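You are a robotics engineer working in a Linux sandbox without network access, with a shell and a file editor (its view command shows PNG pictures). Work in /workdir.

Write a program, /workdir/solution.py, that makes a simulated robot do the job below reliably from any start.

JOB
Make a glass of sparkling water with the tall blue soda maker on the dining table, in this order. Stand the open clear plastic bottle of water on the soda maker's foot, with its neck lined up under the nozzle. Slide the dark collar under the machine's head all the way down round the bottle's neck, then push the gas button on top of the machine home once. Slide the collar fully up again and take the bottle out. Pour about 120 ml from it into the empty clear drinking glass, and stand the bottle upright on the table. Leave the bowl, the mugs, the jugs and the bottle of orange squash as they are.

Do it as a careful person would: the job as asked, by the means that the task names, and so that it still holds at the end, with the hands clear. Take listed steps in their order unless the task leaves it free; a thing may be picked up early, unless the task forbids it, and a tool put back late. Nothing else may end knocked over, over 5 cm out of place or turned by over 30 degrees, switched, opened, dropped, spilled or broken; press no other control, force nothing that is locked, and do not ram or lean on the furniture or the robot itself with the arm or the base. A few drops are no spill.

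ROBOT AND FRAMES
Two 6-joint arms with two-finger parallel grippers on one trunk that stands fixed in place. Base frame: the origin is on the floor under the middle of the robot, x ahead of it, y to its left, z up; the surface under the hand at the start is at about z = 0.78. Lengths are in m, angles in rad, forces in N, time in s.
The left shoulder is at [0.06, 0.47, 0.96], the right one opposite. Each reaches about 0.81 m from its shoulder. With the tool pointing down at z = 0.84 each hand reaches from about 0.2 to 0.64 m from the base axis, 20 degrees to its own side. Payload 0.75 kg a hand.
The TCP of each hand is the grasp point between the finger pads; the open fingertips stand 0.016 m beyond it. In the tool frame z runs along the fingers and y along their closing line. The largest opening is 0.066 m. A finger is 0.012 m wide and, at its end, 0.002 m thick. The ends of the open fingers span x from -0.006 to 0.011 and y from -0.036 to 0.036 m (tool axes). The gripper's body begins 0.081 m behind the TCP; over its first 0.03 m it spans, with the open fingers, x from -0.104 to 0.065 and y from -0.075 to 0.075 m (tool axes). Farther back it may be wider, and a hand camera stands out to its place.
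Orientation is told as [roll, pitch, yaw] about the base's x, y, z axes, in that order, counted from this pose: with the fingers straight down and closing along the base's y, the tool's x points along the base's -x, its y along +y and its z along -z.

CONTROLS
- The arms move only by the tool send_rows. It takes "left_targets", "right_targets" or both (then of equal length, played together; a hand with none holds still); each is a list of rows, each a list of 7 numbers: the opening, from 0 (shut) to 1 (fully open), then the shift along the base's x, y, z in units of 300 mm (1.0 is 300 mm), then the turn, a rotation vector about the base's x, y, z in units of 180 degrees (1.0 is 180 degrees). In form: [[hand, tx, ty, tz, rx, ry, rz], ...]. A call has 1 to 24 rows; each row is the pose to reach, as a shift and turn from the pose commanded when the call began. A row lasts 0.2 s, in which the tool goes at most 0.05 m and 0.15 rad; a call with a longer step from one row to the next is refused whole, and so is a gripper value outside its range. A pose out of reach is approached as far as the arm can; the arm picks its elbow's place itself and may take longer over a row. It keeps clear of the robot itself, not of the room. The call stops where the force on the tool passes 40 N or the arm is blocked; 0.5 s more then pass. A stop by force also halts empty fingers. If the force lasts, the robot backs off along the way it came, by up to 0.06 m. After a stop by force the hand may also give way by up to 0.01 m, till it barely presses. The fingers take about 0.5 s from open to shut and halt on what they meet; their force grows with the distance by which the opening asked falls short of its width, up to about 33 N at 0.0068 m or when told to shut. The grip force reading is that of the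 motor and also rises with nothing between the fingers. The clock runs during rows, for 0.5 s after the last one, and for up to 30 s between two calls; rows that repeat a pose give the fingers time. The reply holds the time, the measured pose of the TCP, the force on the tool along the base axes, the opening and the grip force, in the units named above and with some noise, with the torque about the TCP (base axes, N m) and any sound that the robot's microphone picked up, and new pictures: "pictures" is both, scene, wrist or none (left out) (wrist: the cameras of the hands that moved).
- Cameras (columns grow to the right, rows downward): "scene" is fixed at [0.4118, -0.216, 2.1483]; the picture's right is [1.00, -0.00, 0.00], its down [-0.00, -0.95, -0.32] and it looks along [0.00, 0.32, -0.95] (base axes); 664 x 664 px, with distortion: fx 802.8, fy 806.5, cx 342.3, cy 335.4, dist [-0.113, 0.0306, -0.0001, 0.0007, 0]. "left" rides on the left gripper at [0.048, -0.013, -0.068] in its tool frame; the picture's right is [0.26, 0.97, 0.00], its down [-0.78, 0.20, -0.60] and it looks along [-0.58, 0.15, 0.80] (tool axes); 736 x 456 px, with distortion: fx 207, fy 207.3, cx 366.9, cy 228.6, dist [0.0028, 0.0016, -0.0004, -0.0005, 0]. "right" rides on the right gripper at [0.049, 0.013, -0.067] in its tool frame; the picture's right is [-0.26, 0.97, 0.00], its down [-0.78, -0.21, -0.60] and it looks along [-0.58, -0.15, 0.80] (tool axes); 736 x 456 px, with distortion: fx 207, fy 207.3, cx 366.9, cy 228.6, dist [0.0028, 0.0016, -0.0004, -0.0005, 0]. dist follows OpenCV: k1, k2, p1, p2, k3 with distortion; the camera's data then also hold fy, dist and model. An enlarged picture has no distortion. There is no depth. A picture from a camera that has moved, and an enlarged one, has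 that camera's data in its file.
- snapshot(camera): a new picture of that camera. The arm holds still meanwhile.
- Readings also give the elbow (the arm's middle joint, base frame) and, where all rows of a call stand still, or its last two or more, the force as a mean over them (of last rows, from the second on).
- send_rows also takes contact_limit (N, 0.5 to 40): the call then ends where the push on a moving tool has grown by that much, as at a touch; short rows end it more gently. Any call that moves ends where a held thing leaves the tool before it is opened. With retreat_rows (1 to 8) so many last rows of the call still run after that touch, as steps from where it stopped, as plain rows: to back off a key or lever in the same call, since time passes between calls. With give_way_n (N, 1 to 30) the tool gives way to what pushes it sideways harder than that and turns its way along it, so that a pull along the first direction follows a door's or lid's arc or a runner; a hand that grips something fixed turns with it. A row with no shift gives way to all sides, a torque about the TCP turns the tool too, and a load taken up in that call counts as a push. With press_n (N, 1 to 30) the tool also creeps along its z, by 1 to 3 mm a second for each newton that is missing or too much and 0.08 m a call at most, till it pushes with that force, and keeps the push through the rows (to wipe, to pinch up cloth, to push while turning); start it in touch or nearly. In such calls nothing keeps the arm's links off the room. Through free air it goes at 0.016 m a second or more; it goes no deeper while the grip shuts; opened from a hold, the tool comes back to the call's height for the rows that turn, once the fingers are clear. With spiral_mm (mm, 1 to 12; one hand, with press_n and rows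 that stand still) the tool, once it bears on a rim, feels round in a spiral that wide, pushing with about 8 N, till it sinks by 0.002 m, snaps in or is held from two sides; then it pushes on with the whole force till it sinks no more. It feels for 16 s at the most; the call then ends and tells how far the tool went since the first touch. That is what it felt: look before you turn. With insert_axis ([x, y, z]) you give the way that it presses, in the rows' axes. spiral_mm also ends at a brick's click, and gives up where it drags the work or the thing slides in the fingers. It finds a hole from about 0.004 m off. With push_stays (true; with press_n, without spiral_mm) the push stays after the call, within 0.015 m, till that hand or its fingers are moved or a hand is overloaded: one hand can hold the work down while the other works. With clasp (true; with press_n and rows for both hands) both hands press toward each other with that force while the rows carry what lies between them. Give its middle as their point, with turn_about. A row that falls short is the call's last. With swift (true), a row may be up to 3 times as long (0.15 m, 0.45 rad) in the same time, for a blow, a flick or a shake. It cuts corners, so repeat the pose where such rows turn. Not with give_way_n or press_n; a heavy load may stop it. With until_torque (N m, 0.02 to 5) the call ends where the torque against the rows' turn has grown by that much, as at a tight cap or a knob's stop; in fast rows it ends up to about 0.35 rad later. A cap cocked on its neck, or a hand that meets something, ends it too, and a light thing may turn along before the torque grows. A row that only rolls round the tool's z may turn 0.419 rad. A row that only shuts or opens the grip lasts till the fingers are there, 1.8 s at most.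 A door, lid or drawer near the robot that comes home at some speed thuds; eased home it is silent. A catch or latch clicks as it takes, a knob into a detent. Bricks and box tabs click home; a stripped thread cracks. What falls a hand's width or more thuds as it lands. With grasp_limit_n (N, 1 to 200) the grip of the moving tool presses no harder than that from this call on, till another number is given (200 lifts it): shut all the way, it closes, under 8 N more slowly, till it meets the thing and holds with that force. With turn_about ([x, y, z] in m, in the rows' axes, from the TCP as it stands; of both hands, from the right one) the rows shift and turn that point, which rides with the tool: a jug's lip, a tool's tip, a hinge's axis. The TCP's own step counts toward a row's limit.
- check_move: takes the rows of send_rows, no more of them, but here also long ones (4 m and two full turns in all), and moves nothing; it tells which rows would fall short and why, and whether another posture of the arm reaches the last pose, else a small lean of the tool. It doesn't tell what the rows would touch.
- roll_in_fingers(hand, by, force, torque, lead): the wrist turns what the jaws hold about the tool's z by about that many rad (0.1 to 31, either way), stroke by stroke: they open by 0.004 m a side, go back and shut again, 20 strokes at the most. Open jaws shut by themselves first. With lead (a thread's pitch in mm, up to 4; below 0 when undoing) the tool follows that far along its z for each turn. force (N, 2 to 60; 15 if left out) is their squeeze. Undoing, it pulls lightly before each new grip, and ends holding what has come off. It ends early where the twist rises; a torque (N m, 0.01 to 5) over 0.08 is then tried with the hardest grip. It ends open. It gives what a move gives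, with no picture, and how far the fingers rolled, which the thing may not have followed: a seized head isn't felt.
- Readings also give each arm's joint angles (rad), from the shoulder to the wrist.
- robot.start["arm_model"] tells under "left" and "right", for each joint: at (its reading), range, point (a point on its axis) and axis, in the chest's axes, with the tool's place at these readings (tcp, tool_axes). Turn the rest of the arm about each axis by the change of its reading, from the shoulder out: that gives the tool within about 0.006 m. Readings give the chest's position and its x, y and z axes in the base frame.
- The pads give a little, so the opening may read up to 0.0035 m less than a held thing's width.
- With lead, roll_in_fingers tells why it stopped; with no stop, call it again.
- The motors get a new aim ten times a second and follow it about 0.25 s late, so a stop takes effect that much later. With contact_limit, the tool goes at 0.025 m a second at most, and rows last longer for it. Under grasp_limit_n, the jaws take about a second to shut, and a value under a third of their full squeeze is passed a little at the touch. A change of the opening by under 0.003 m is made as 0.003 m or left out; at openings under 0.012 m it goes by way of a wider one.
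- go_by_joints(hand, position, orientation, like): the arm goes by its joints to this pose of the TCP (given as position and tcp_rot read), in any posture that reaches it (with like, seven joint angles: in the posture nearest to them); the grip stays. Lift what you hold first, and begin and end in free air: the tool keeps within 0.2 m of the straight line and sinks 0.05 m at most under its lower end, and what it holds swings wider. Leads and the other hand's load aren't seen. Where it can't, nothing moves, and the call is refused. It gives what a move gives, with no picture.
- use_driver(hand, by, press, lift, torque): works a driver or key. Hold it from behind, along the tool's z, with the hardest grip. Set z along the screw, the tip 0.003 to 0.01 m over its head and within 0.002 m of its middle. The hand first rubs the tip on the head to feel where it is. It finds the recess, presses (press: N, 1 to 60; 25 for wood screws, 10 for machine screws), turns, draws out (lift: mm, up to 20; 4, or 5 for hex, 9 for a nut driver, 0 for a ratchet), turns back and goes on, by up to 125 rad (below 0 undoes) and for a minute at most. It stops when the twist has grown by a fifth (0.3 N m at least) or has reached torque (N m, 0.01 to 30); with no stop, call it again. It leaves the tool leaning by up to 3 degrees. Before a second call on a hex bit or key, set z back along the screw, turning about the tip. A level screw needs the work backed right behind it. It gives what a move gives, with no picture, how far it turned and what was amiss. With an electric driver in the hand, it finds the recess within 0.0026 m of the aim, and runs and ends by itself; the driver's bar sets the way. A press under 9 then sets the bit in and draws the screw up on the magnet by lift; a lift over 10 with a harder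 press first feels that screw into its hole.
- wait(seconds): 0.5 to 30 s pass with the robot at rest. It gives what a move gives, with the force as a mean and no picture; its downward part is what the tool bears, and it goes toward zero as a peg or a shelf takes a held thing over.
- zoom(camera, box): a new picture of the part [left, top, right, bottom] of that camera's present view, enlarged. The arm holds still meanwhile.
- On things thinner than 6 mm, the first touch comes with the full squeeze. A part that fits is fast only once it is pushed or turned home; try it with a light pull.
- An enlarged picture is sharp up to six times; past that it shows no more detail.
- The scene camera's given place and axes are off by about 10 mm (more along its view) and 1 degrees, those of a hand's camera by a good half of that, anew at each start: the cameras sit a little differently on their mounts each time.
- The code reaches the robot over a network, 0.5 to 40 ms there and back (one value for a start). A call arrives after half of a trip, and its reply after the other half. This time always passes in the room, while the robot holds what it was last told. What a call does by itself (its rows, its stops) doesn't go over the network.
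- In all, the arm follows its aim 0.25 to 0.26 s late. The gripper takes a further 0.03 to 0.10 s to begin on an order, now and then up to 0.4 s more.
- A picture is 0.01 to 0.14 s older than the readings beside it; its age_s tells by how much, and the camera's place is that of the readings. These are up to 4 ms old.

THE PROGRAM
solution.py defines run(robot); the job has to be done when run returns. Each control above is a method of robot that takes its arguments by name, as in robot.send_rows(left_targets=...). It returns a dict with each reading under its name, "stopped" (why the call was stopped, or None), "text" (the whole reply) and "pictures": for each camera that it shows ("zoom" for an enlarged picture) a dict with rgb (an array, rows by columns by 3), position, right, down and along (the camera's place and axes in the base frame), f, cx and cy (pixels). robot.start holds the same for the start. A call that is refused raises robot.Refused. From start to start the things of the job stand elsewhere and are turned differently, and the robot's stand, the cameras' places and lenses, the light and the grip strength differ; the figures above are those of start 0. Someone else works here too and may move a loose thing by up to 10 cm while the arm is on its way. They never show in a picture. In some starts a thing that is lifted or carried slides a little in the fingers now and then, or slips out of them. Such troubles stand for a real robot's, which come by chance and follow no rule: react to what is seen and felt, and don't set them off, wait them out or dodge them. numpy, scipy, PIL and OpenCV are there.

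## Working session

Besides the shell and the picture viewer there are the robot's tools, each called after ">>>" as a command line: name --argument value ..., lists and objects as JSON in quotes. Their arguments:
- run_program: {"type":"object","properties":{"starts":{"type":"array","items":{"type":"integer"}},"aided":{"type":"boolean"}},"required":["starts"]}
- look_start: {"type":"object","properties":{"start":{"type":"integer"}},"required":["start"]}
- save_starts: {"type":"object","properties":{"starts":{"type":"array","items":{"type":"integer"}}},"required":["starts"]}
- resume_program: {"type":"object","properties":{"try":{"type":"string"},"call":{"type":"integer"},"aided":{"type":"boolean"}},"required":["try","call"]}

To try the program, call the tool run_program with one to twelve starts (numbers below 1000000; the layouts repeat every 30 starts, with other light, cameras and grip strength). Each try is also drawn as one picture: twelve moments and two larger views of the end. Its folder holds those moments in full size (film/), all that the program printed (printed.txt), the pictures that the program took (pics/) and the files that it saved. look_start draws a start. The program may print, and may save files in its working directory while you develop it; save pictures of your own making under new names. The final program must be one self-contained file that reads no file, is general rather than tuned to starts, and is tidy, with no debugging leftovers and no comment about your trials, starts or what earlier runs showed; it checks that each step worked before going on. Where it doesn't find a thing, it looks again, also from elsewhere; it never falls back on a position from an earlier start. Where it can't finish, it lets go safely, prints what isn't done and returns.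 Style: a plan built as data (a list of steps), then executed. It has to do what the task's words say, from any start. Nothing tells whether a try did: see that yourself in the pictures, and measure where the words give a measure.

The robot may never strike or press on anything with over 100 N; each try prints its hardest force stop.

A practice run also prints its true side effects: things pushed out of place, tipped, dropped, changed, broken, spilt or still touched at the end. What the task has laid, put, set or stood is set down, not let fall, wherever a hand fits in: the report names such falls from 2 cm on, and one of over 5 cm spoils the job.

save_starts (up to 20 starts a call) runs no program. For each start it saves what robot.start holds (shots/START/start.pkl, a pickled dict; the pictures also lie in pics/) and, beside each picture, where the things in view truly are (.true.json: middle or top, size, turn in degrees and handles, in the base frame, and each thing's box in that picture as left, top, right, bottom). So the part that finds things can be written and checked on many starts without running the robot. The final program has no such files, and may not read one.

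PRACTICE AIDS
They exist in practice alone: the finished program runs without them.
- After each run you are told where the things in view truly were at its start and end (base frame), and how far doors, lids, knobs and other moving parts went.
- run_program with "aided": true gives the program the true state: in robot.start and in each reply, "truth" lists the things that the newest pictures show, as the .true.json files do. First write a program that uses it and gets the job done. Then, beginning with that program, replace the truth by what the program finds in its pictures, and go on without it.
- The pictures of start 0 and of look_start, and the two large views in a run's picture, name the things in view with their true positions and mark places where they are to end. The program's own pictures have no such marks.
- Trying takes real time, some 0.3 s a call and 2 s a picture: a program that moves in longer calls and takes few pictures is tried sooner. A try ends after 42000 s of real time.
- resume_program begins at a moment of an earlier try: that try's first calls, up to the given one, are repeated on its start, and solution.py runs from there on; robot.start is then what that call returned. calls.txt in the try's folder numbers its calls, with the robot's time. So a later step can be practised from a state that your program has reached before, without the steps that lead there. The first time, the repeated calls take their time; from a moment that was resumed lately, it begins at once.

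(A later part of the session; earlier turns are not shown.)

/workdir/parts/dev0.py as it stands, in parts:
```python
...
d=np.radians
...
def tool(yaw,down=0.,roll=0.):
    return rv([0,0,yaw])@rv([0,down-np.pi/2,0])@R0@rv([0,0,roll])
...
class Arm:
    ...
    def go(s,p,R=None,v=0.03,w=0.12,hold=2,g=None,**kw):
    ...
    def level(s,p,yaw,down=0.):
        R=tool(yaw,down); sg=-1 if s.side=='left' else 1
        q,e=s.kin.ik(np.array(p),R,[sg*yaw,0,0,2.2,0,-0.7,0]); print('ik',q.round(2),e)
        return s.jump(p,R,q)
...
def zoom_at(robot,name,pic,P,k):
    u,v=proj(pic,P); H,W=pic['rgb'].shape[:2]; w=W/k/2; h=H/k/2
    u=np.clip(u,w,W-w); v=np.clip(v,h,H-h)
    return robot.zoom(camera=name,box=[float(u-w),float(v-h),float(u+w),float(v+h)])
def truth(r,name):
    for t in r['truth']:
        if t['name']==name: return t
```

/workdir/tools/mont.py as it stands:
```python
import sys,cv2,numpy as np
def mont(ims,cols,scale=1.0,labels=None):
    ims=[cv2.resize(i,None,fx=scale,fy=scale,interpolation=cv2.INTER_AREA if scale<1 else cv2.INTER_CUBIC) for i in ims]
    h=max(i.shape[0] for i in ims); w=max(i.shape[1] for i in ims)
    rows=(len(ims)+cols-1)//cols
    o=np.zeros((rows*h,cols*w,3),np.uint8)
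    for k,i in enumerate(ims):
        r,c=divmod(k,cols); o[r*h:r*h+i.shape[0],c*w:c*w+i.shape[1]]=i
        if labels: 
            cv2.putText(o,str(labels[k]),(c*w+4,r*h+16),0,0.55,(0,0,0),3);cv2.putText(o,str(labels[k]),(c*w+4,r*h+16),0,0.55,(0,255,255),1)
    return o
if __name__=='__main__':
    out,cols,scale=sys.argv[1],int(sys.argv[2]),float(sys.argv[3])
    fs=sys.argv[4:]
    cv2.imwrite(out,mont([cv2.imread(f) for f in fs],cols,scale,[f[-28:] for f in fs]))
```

```bash
cd /workdir; grep -v "^\[{" runs/004_start0/printed.txt; ls runs/004_start0/pics/*.png; cat > tools/up.py <<'E'
"montage of a run's pictures; hand camera pictures are turned upright"
import sys,json,glob,cv2,numpy as np
sys.path.insert(0,'/workdir/tools')
from mont import mont
def load(f):
    p=json.load(open(f[:-4]+'.json')); 
    for k in('position','right','down','along'): p[k]=np.array(p[k])
    p['bgr']=cv2.imread(f); p['rgb']=p['bgr'][:,:,::-1]; return p
if __name__=='__main__':
    run=glob.glob(f'/workdir/runs/{sys.argv[1]}*')[0]; cols=int(sys.argv[2]); sc=float(sys.argv[3]); ims=[];lab=[]
    for n in sys.argv[4:]:
        for f in sorted(glob.glob(f'{run}/pics/{int(n):03d}_*.png')):
            p=load(f); im=p['bgr']
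            if p['position'][2]<1.8 and p['down'][2]>0.3: im=im[::-1,::-1]
            ims.append(im); lab.append(f.split('/')[-1])
    cv2.imwrite('/workdir/view/a.png',mont(ims,cols,sc,lab))
E
python3 tools/up.py 004 2 1.3 4 5 6 9 10 11
```

```text
ik [ 0.14 -0.15  0.    2.47 -1.22 -1.22  0.75] 7.843062415913176e-08
solution.py:72: UserWarning: Gimbal lock detected. Setting third angle to zero since it is not possible to uniquely determine all angles.
  return s.jump(p,R,q)
jump right t 4.2 pos [0.3613, -0.2495, 1.0598] err [ 1.3  0.5 -0.2] rerr [-0.31 -0.12 -0.39] F [2.2, 2.6, 5.8] T [-0.12, 0.07, -0.3] op 0.066 0.1 q [0.143, -0.148, 0.0, 2.47, -1.218, -1.208, 0.75] None []
 right t 6.4 pos [0.3595, -0.1718, 0.897] err [-0.5 -1.8 -3. ] rerr [-0.46  0.64 -0.22] F [-10.0, -3.59, 7.4] T [0.03, -0.02, -0.07] op 0.066 0.1 q [0.318, 0.569, 0.0, 2.224, -1.271, -1.454, 0.344] None []
 right t 8.7 pos [0.3626, -0.1698, 1.0528] err [  2.6   0.2 -17.2] rerr [-0.98  2.56  0.01] F [-0.99, -1.52, -9.46] T [0.35, 0.02, 0.15] op 0.066 0.0 q [0.321, 0.108, 0.0, 2.173, -1.372, -1.318, 0.881] None []
 right t 11.4 pos [0.5905, -0.0519, 1.0691] err [  0.5  -1.9 -10.9] rerr [-0.67  0.77  0.1 ] F [-22.51, -11.07, -0.56] T [0.16, 0.06, 0.26] op 0.066 0.0 q [0.419, 0.763, 0.0, 1.021, -1.447, -0.991, 1.335] None []
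ik [ 0.44 -0.66  0.    2.69  0.   -0.46 -0.  ] 2.8480993996853207e-06
jump left t 14.9 pos [0.3625, 0.3285, 1.0941] err [ 2.5 -1.5 -5.9] rerr [ 0.61  1.22 -0.1 ] F [11.2, -6.5, 2.5] T [0.11, 0.31, 0.02] op 0.066 0.1 q [0.438, -0.646, 0.0, 2.688, 0.002, -0.447, -0.003] None []
 left t 16.9 pos [0.4192, 0.2021, 1.0934] err [-0.8  2.1 -6.6] rerr [ 0.67  0.77 -0.29] F [-4.33, 11.47, -0.99] T [0.05, 0.2, -0.4] op 0.066 0.0 q [1.031, 0.0, 0.0, 2.149, 1.265, -1.114, -0.939] None []
 left t 19.4 pos [0.4191, 0.2018, 1.0934] err [-0.9  1.8 -6.6] rerr [0.93 0.75 0.17] F [-6.13, 10.15, -2.18] T [0.02, -0.28, 0.19] op 0.0 26.0 q [1.035, 0.005, 0.0, 2.143, 1.272, -1.122, -0.946] None []
runs/004_start0/pics/000_left.png
runs/004_start0/pics/000_right.png
runs/004_start0/pics/000_scene.png
runs/004_start0/pics/004_right.png
runs/004_start0/pics/005_zoom.png
runs/004_start0/pics/006_zoom.png
runs/004_start0/pics/010_right.png
runs/004_start0/pics/011_zoom.png
runs/004_start0/pics/012_zoom.png
runs/004_start0/pics/016_left.png
runs/004_start0/pics/017_zoom.png
runs/004_start0/pics/018_zoom.png
runs/004_start0/pics/019_right.png
runs/004_start0/pics/020_zoom.png
runs/004_start0/pics/021_scene.png
runs/004_start0/pics/022_zoom.png
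runs/004_start0/pics/024_left.png
runs/004_start0/pics/025_right.png
runs/004_start0/pics/026_zoom.png
runs/004_start0/pics/027_scene.png
runs/004_start0/pics/028_zoom.png
```

View /workdir/view/a.png

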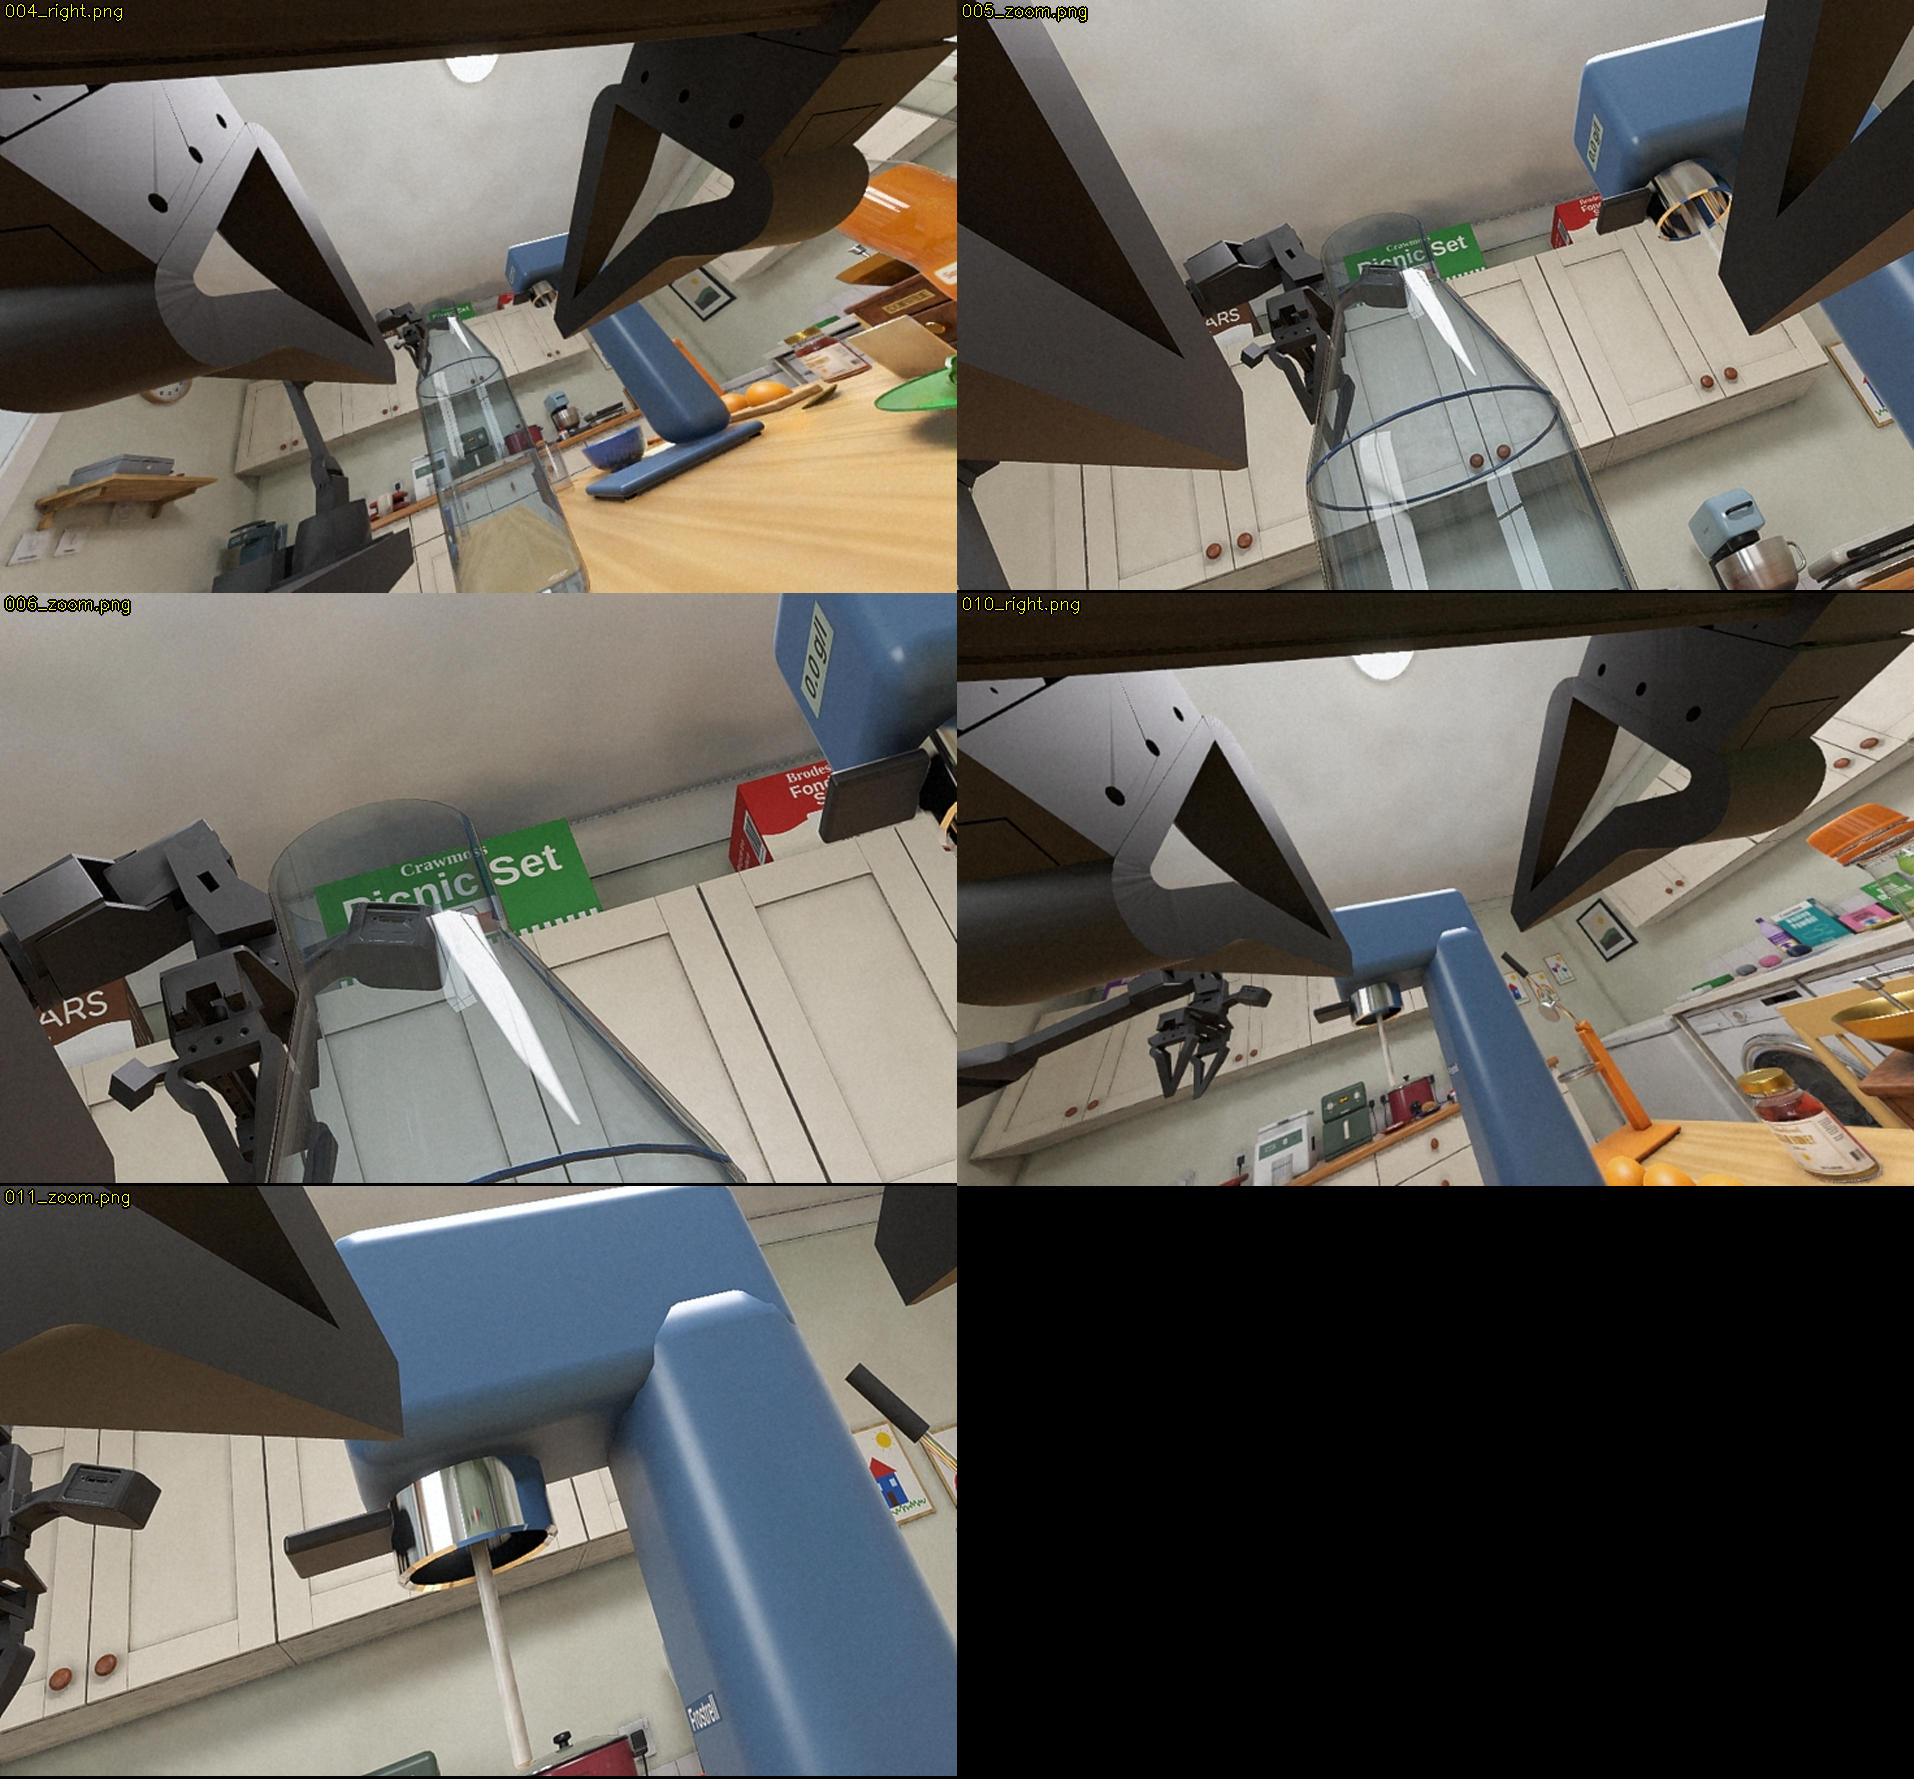

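```bash
cd /workdir; python3 tools/up.py 004 2 1.3 16 17 18 19 20 26; cp view/a.png view/b.png; python3 tools/up.py 004 3 1 22 28 24
```

```text
(no output)
```

View /workdir/view/b.png

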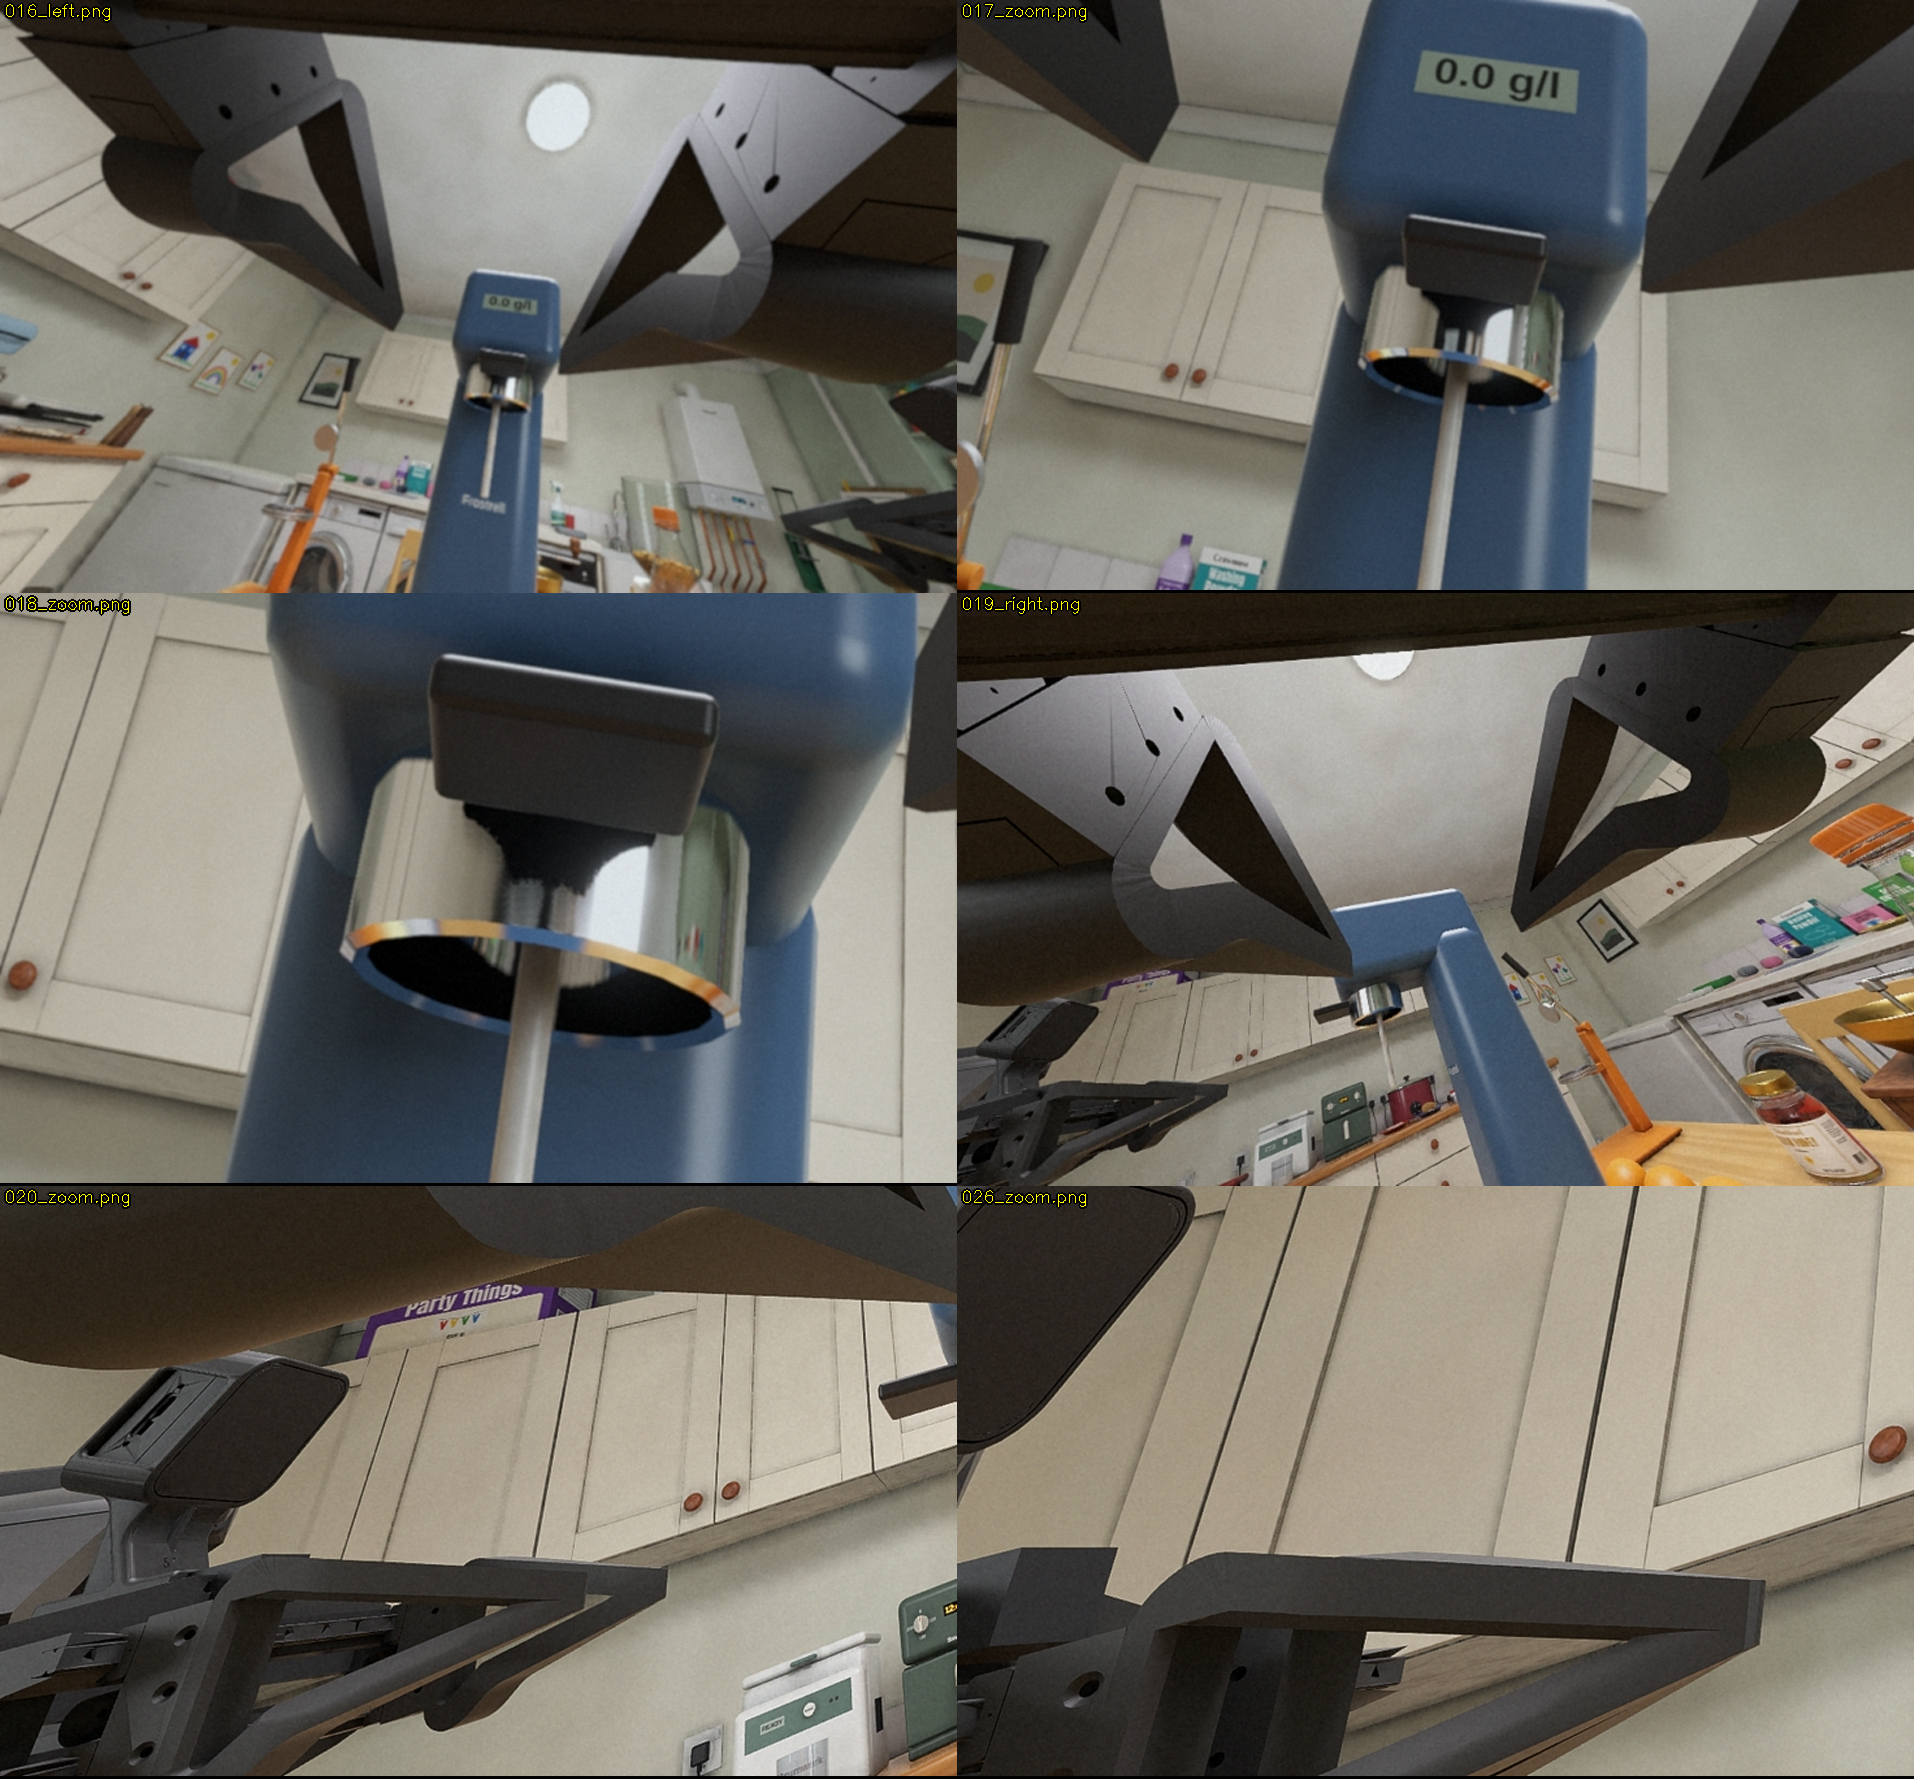

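View /workdir/view/a.png

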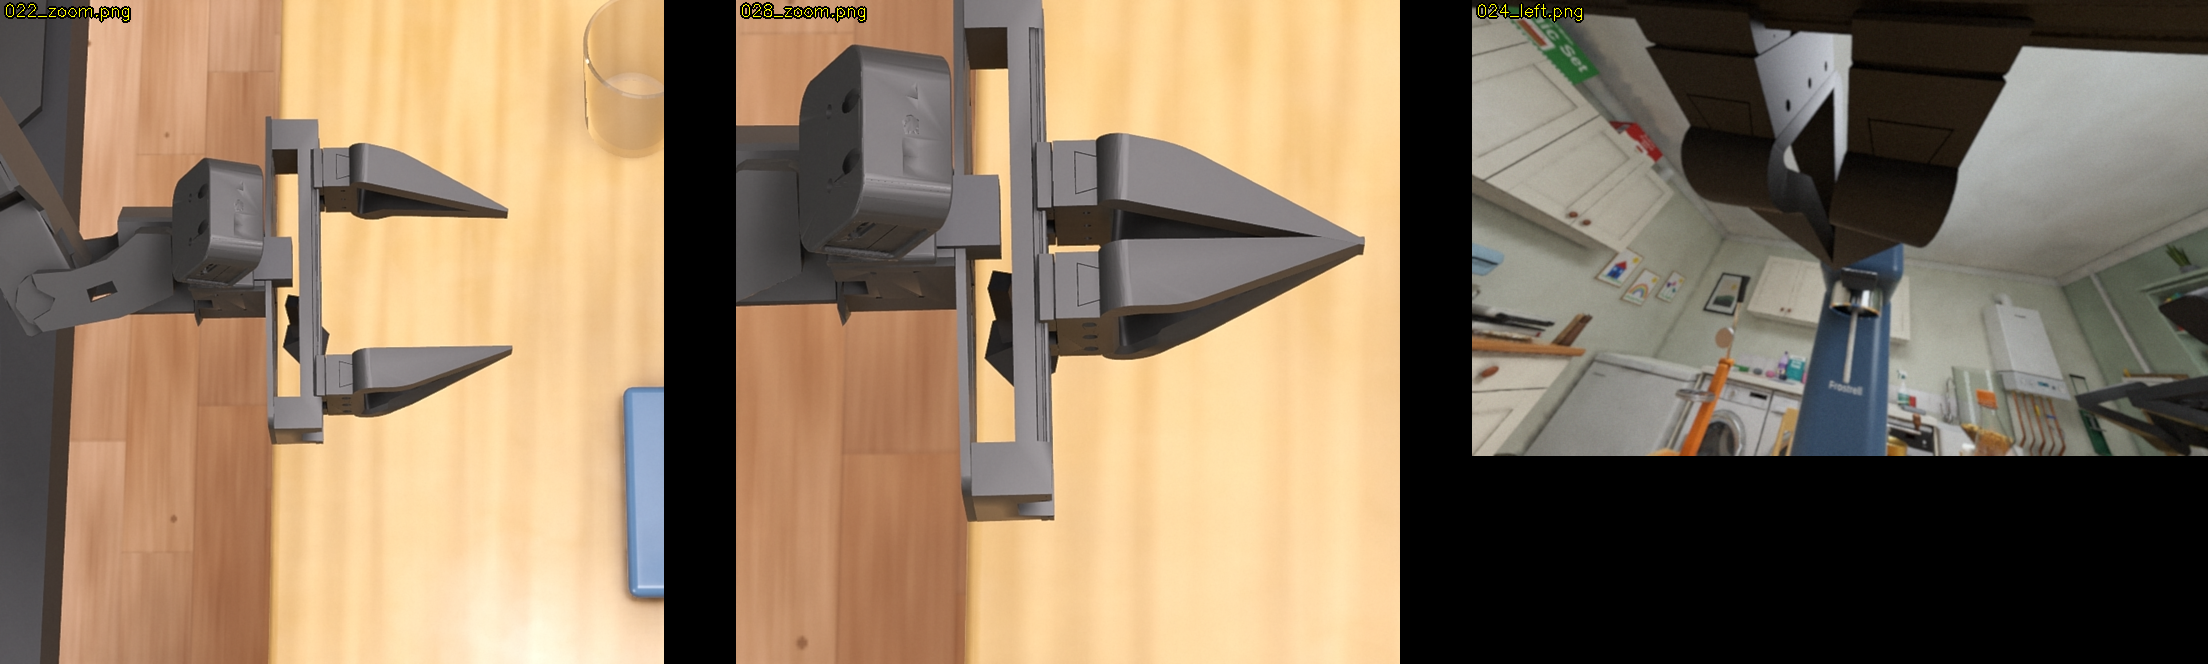

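```bash
cd /workdir; cat > tools/geo.py <<'E'
import numpy as np, cv2, json, glob, sys
from scipy.spatial.transform import Rotation as Rot
from scipy.optimize import least_squares
from scipy.ndimage import map_coordinates, gaussian_filter
sys.path.insert(0,'/workdir/tools')
from mont import mont
def rv(v): return Rot.from_rotvec(v).as_matrix()
def load(f):
    p=json.load(open(f[:-4]+'.json'))
    for k in('position','right','down','along'): p[k]=np.array(p[k])
    p['bgr']=cv2.imread(f); p['rgb']=p['bgr'][:,:,::-1]; p['name']=f; return p
def pic(run,n):
    return load(glob.glob(f'/workdir/runs/{run}*/pics/{n:03d}_*.png')[0])
def axes(p):
    R=np.array([p['right'],p['down'],p['along']]).T; u,_,v=np.linalg.svd(R); return u@v
def project(p,R,t,P):
    q=(P-t)@R; x=q[...,0]/q[...,2]; y=q[...,1]/q[...,2]
    if 'dist' in p:
        k1,k2,p1,p2,k3=p['dist']; r=x*x+y*y; s=1+k1*r+k2*r*r
        x,y=x*s+2*p1*x*y+p2*(r+2*x*x), y*s+p1*(r+2*y*y)+2*p2*x*y
    return np.stack([p['cx']+p['f']*x,p['cy']+p.get('fy',p['f'])*y],-1)
def rbox(lo,hi,r,eye,n=12):
    "outline points and normals of a rounded box; always 12*2*n points, with a validity mask"
    lo=np.array(lo)+r; hi=np.array(hi)-r; P=[];N=[];ok=[]
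    for a in range(3):
        b,c=(a+1)%3,(a+2)%3
        for sb in(-1,1):
            for sc in(-1,1):
                C=np.zeros((n,3)); C[:,a]=lo[a]+(hi[a]-lo[a])*(np.arange(n)+.5)/n; C[:,b]=hi[b] if sb>0 else lo[b]; C[:,c]=hi[c] if sc>0 else lo[c]
                e=eye-C[0]; D=np.hypot(e[b],e[c]); th=np.arctan2(e[c],e[b]); al=np.arccos(min(1,r/D))
                for s in(-1,1):
                    nn=np.zeros(3); nn[b]=np.cos(th+s*al); nn[c]=np.sin(th+s*al)
                    P.append(C+r*nn); N.append(np.tile(nn,(n,1))); ok.append(np.full(n,nn[b]*sb>=0 and nn[c]*sc>=0))
    return np.vstack(P),np.vstack(N),np.concatenate(ok)
def sdbox(P,lo,hi,r):
    c=(np.array(lo)+hi)/2; h=(np.array(hi)-lo)/2-r; q=np.abs(P-c)-h
    return np.linalg.norm(np.maximum(q,0),axis=-1)+np.minimum(q.max(-1),0)-r
def cyl(c,r,z0,z1,eye,n=10):
    e=eye-np.r_[c,0]; D=np.hypot(e[0],e[1]); th=np.arctan2(e[1],e[0]); al=np.arccos(min(1,r/D)); P=[];N=[]
    for s in(-1,1):
        nn=np.array([np.cos(th+s*al),np.sin(th+s*al),0]); C=np.c_[np.tile(c,(n,1)),z0+(z1-z0)*(np.arange(n)+.5)/n]
        P.append(C+r*nn); N.append(np.tile(nn,(n,1)))
    return np.vstack(P),np.vstack(N),np.ones(2*n,bool)
def circ(c,r,z,n=36):
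    a=np.arange(n)*2*np.pi/n; N=np.c_[np.cos(a),np.sin(a),0*a]
    return np.r_[c,z]+r*N,N,np.ones(n,bool)
E
cat > tools/mfit.py <<'E'
from geo import *
G=dict(fx0=-.08,fx1=.145,fy=.065,fz=.015,fr=.004,cx0=.06,cx1=.15,cy=.045,cz0=.01,cz1=.40,cr=.022,hx0=-.045,hx1=.15,hy=.047,hz0=.36,hz1=.452,hr=.012,
  tx0=-.07,tx1=-.028,ty=.018,tz0=.338,tz1=.346,tr=.002,kr=.029,kz=.325,nr=.003,nz=.25,br=.02,bz=.459,dy=.025,dz0=.40,dz1=.418)
O=np.array([.59,.2,.78])
def boxes(g): return dict(foot=([g['fx0'],-g['fy'],0],[g['fx1'],g['fy'],g['fz']],g['fr']),col=([g['cx0'],-g['cy'],g['cz0']],[g['cx1'],g['cy'],g['cz1']],g['cr']),
   head=([g['hx0'],-g['hy'],g['hz0']],[g['hx1'],g['hy'],g['hz1']],g['hr']),tab=([g['tx0'],-g['ty'],g['tz0']],[g['tx1'],g['ty'],g['tz1']],g['tr']))
def model(g,eye):
    parts={k:rbox(*b,eye,n=6 if k=='tab' else 14) for k,b in boxes(g).items()}
    parts['collar']=cyl([0,0],g['kr'],g['kz'],g['hz0'],eye,6)
    parts['noz']=cyl([0,0],g['nr'],g['nz'],g['kz']-.01,eye,8)
    parts['noztip']=(np.array([[0,0,g['nz']]]),np.array([[0,0,-1.]]),np.ones(1,bool))
    P,N,ok=circ([0,0],g['kr'],g['kz'],24); parts['rim']=(P,N*0+[0,0,-1],(N@eye<0)==(eye[2]<g['kz']))
    P,N,ok=circ([.02,0],g['br'],g['bz'],24); parts['button']=(P,N,(N@eye<0)&(eye[2]>.5))
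    t=(np.arange(6)+.5)/6; P=[];N=[]
    for s in(-1,1):
        P+=[[g['hx0'],s*g['dy'],g['dz0']+(g['dz1']-g['dz0'])*k] for k in t]; N+=[[0,s,0]]*6
        P+=[[g['hx0'],g['dy']*(2*k-1),g['dz1'] if s>0 else g['dz0']] for k in t]; N+=[[0,0,s]]*6
    parts['disp']=(np.array(P),np.array(N,float),np.full(24,eye[0]<-.1 and eye[2]<.6))
    lab=sum([[k]*len(v[0]) for k,v in parts.items()],[])
    return [np.concatenate([v[i] for v in parts.values()]) for i in range(3)]+[np.array(lab)]
def hidden(g,eye,P,lab):
    t=np.r_[0,np.linspace(.0,.3,100)]; D=eye-P; L=np.linalg.norm(D,axis=1)[:,None]; Q=P[:,None]+(D/L)[:,None]*np.minimum(t[None,:,None],L[:,None])
    h=np.zeros(len(P),bool); back=np.zeros(len(P),bool); Qb=P[:,None]-(D/L)[:,None]*t[None,:,None]
    for k,b in boxes(g).items():
        h|=(sdbox(Q,*b).min(1)<-.0003)&(lab!=k)
        if k!='tab': back|=(sdbox(Qb,*b).min(1)<.002)&(lab!=k)
    h|=((np.hypot(Q[...,0],Q[...,1])<g['kr']-.001)&(Q[...,2]>g['kz']+.001)&(Q[...,2]<.4)).any(1)
    return h|(back&np.isin(lab,['foot','col','head']))
def draw(p,R,t,g,sc=1):
    P,N,ok,lab=model(g,t-O); ok=ok&~hidden(g,t-O,P,lab)&(((P+O-t)@R)[:,2]>.02); im=cv2.resize(p['bgr'],None,fx=sc,fy=sc,interpolation=cv2.INTER_CUBIC)
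    for u in project(p,R,t,P[ok]+O):
        if abs(u).max()<3000: cv2.circle(im,tuple((((u+.5)*sc-.5)*16).astype(int).tolist()),20,(0,0,255),-1,cv2.LINE_AA,4)
    return im
if __name__=='__main__':
    ims=[]
    for run,n in(('003',3),('003',8),('003',12),('003',15),('004',11),('004',17)):
        p=pic(run,n); ims.append(draw(p,axes(p),p['position'],G))
    cv2.imwrite('/workdir/view/a.png',mont(ims,3,1))
E
cd tools; python3 mfit.py
```

```text
(no output)
```

View /workdir/view/a.png

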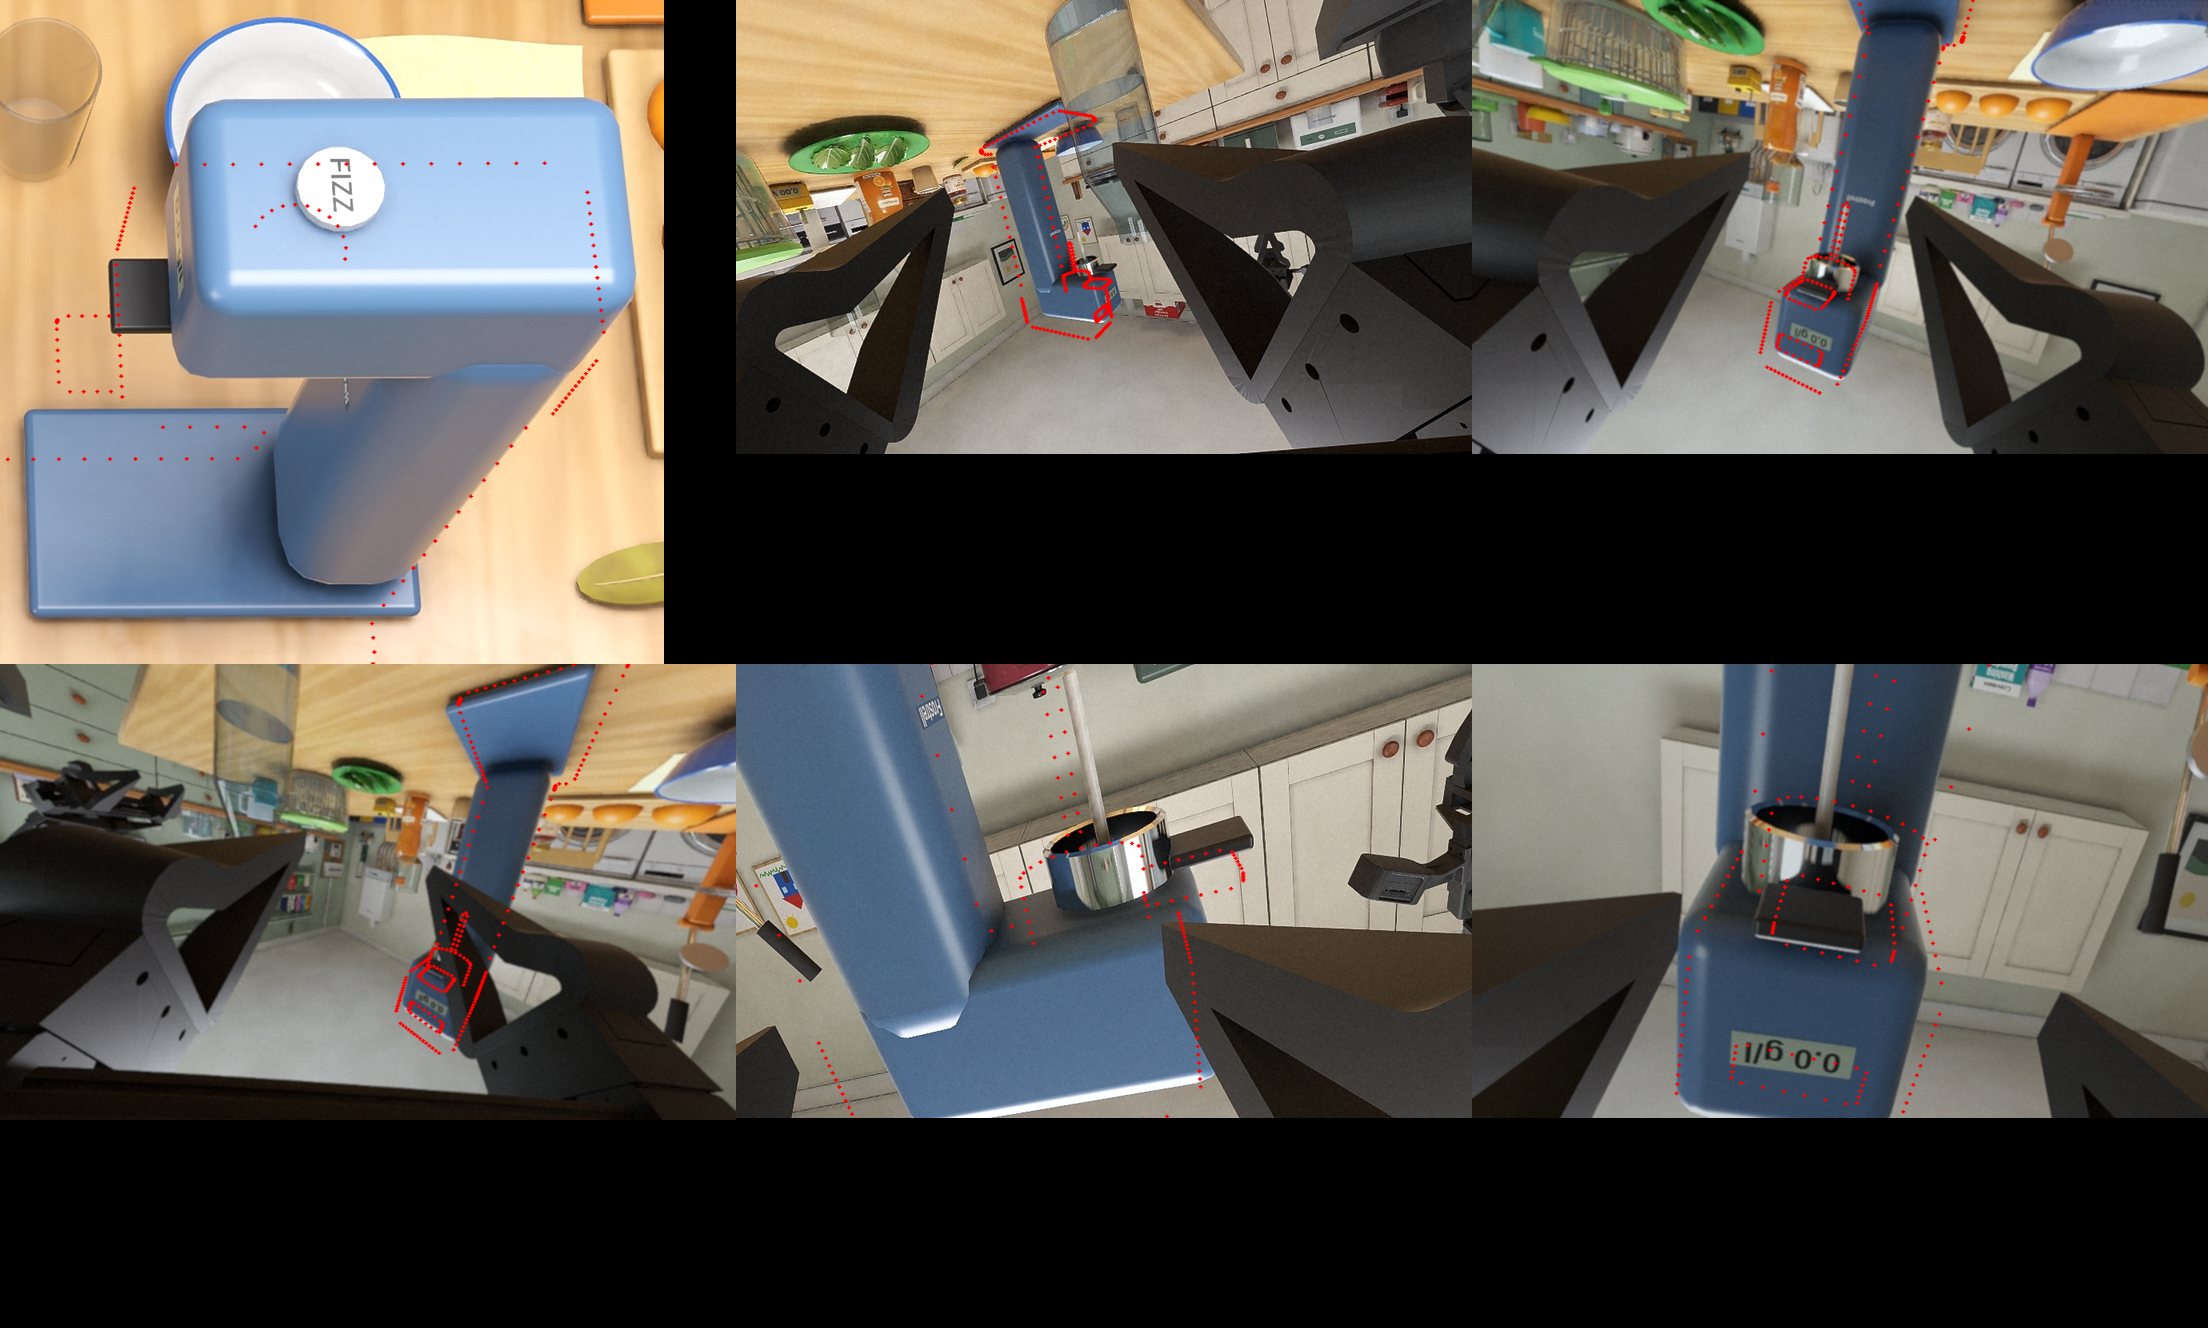

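```bash
cd /workdir; cat parts/dev0.py - > solution.py <<'E'
def run(robot):
    L=Arm(robot,'left'); Rr=Arm(robot,'right')
    S=np.array(truth(robot.start,"soda maker's seat")['top']); y=S[1]
    log=[]
    def shot(A,zooms=()):
        r=robot.snapshot(camera=A.side); pic=r['pictures'][A.side]
        log.append(dict(side=A.side,p=A.p.copy(),R=A.R.copy(),r={k:v for k,v in r.items() if k not in('pictures',)},pos=pic['position']))
        for P,k in zooms: zoom_at(robot,A.side,pic,P,k)
    L.level([0.36,0.36,1.10],d(-20))
    shot(L)
    L.go([0.42,y,1.10],tool(0)); shot(L,[([0.57,y,1.11],2)])
    L.go([0.42,y+.05,1.20],tool(d(-25),d(15))); shot(L)
    L.go([0.46,y+.06,1.24],tool(d(-25),d(25))); shot(L)
    L.go([0.44,y+.08,1.0],tool(d(-25),d(10))); shot(L,[([0.59,y,1.0],1.5)])
    L.go([0.50,y+.04,1.0],tool(d(-25),d(0))); shot(L)
    L.go([0.42,y+.08,1.0],tool(d(-25),d(0),d(90))); shot(L)
    L.go([0.42,y+.08,1.0],tool(d(-25),d(0),d(-0.1)),hold=0)
    L.go([0.42,y+.08,1.0],tool(d(-25),d(0),d(-90))); shot(L)
    L.go([0.42,y+.08,1.0],tool(d(-25),d(0),d(0))); shot(L)
    L.go([0.42,y+.0,1.08],tool(d(-40),d(0),d(0))); shot(L)
    L.go([0.36,0.36,1.10],tool(d(-20))); shot(L)
    Rr.level([0.36,-0.25,1.10],d(50)); shot(Rr,[([0.59,y,1.0],2.5)])
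    Rr.go([0.55,-0.08,1.12],tool(d(70),d(20))); shot(Rr,[([0.62,y,1.0],1.6),([0.59,y,1.12],3)])
    Rr.go([0.45,-0.05,1.15],tool(d(50),d(30))); shot(Rr,[([0.62,y,1.0],1.6),([0.59,y,1.12],3)])
    pickle.dump(dict(log=log,model=robot.start['arm_model']),open('log.pkl','wb'))
E
```

```text
(no output)
```

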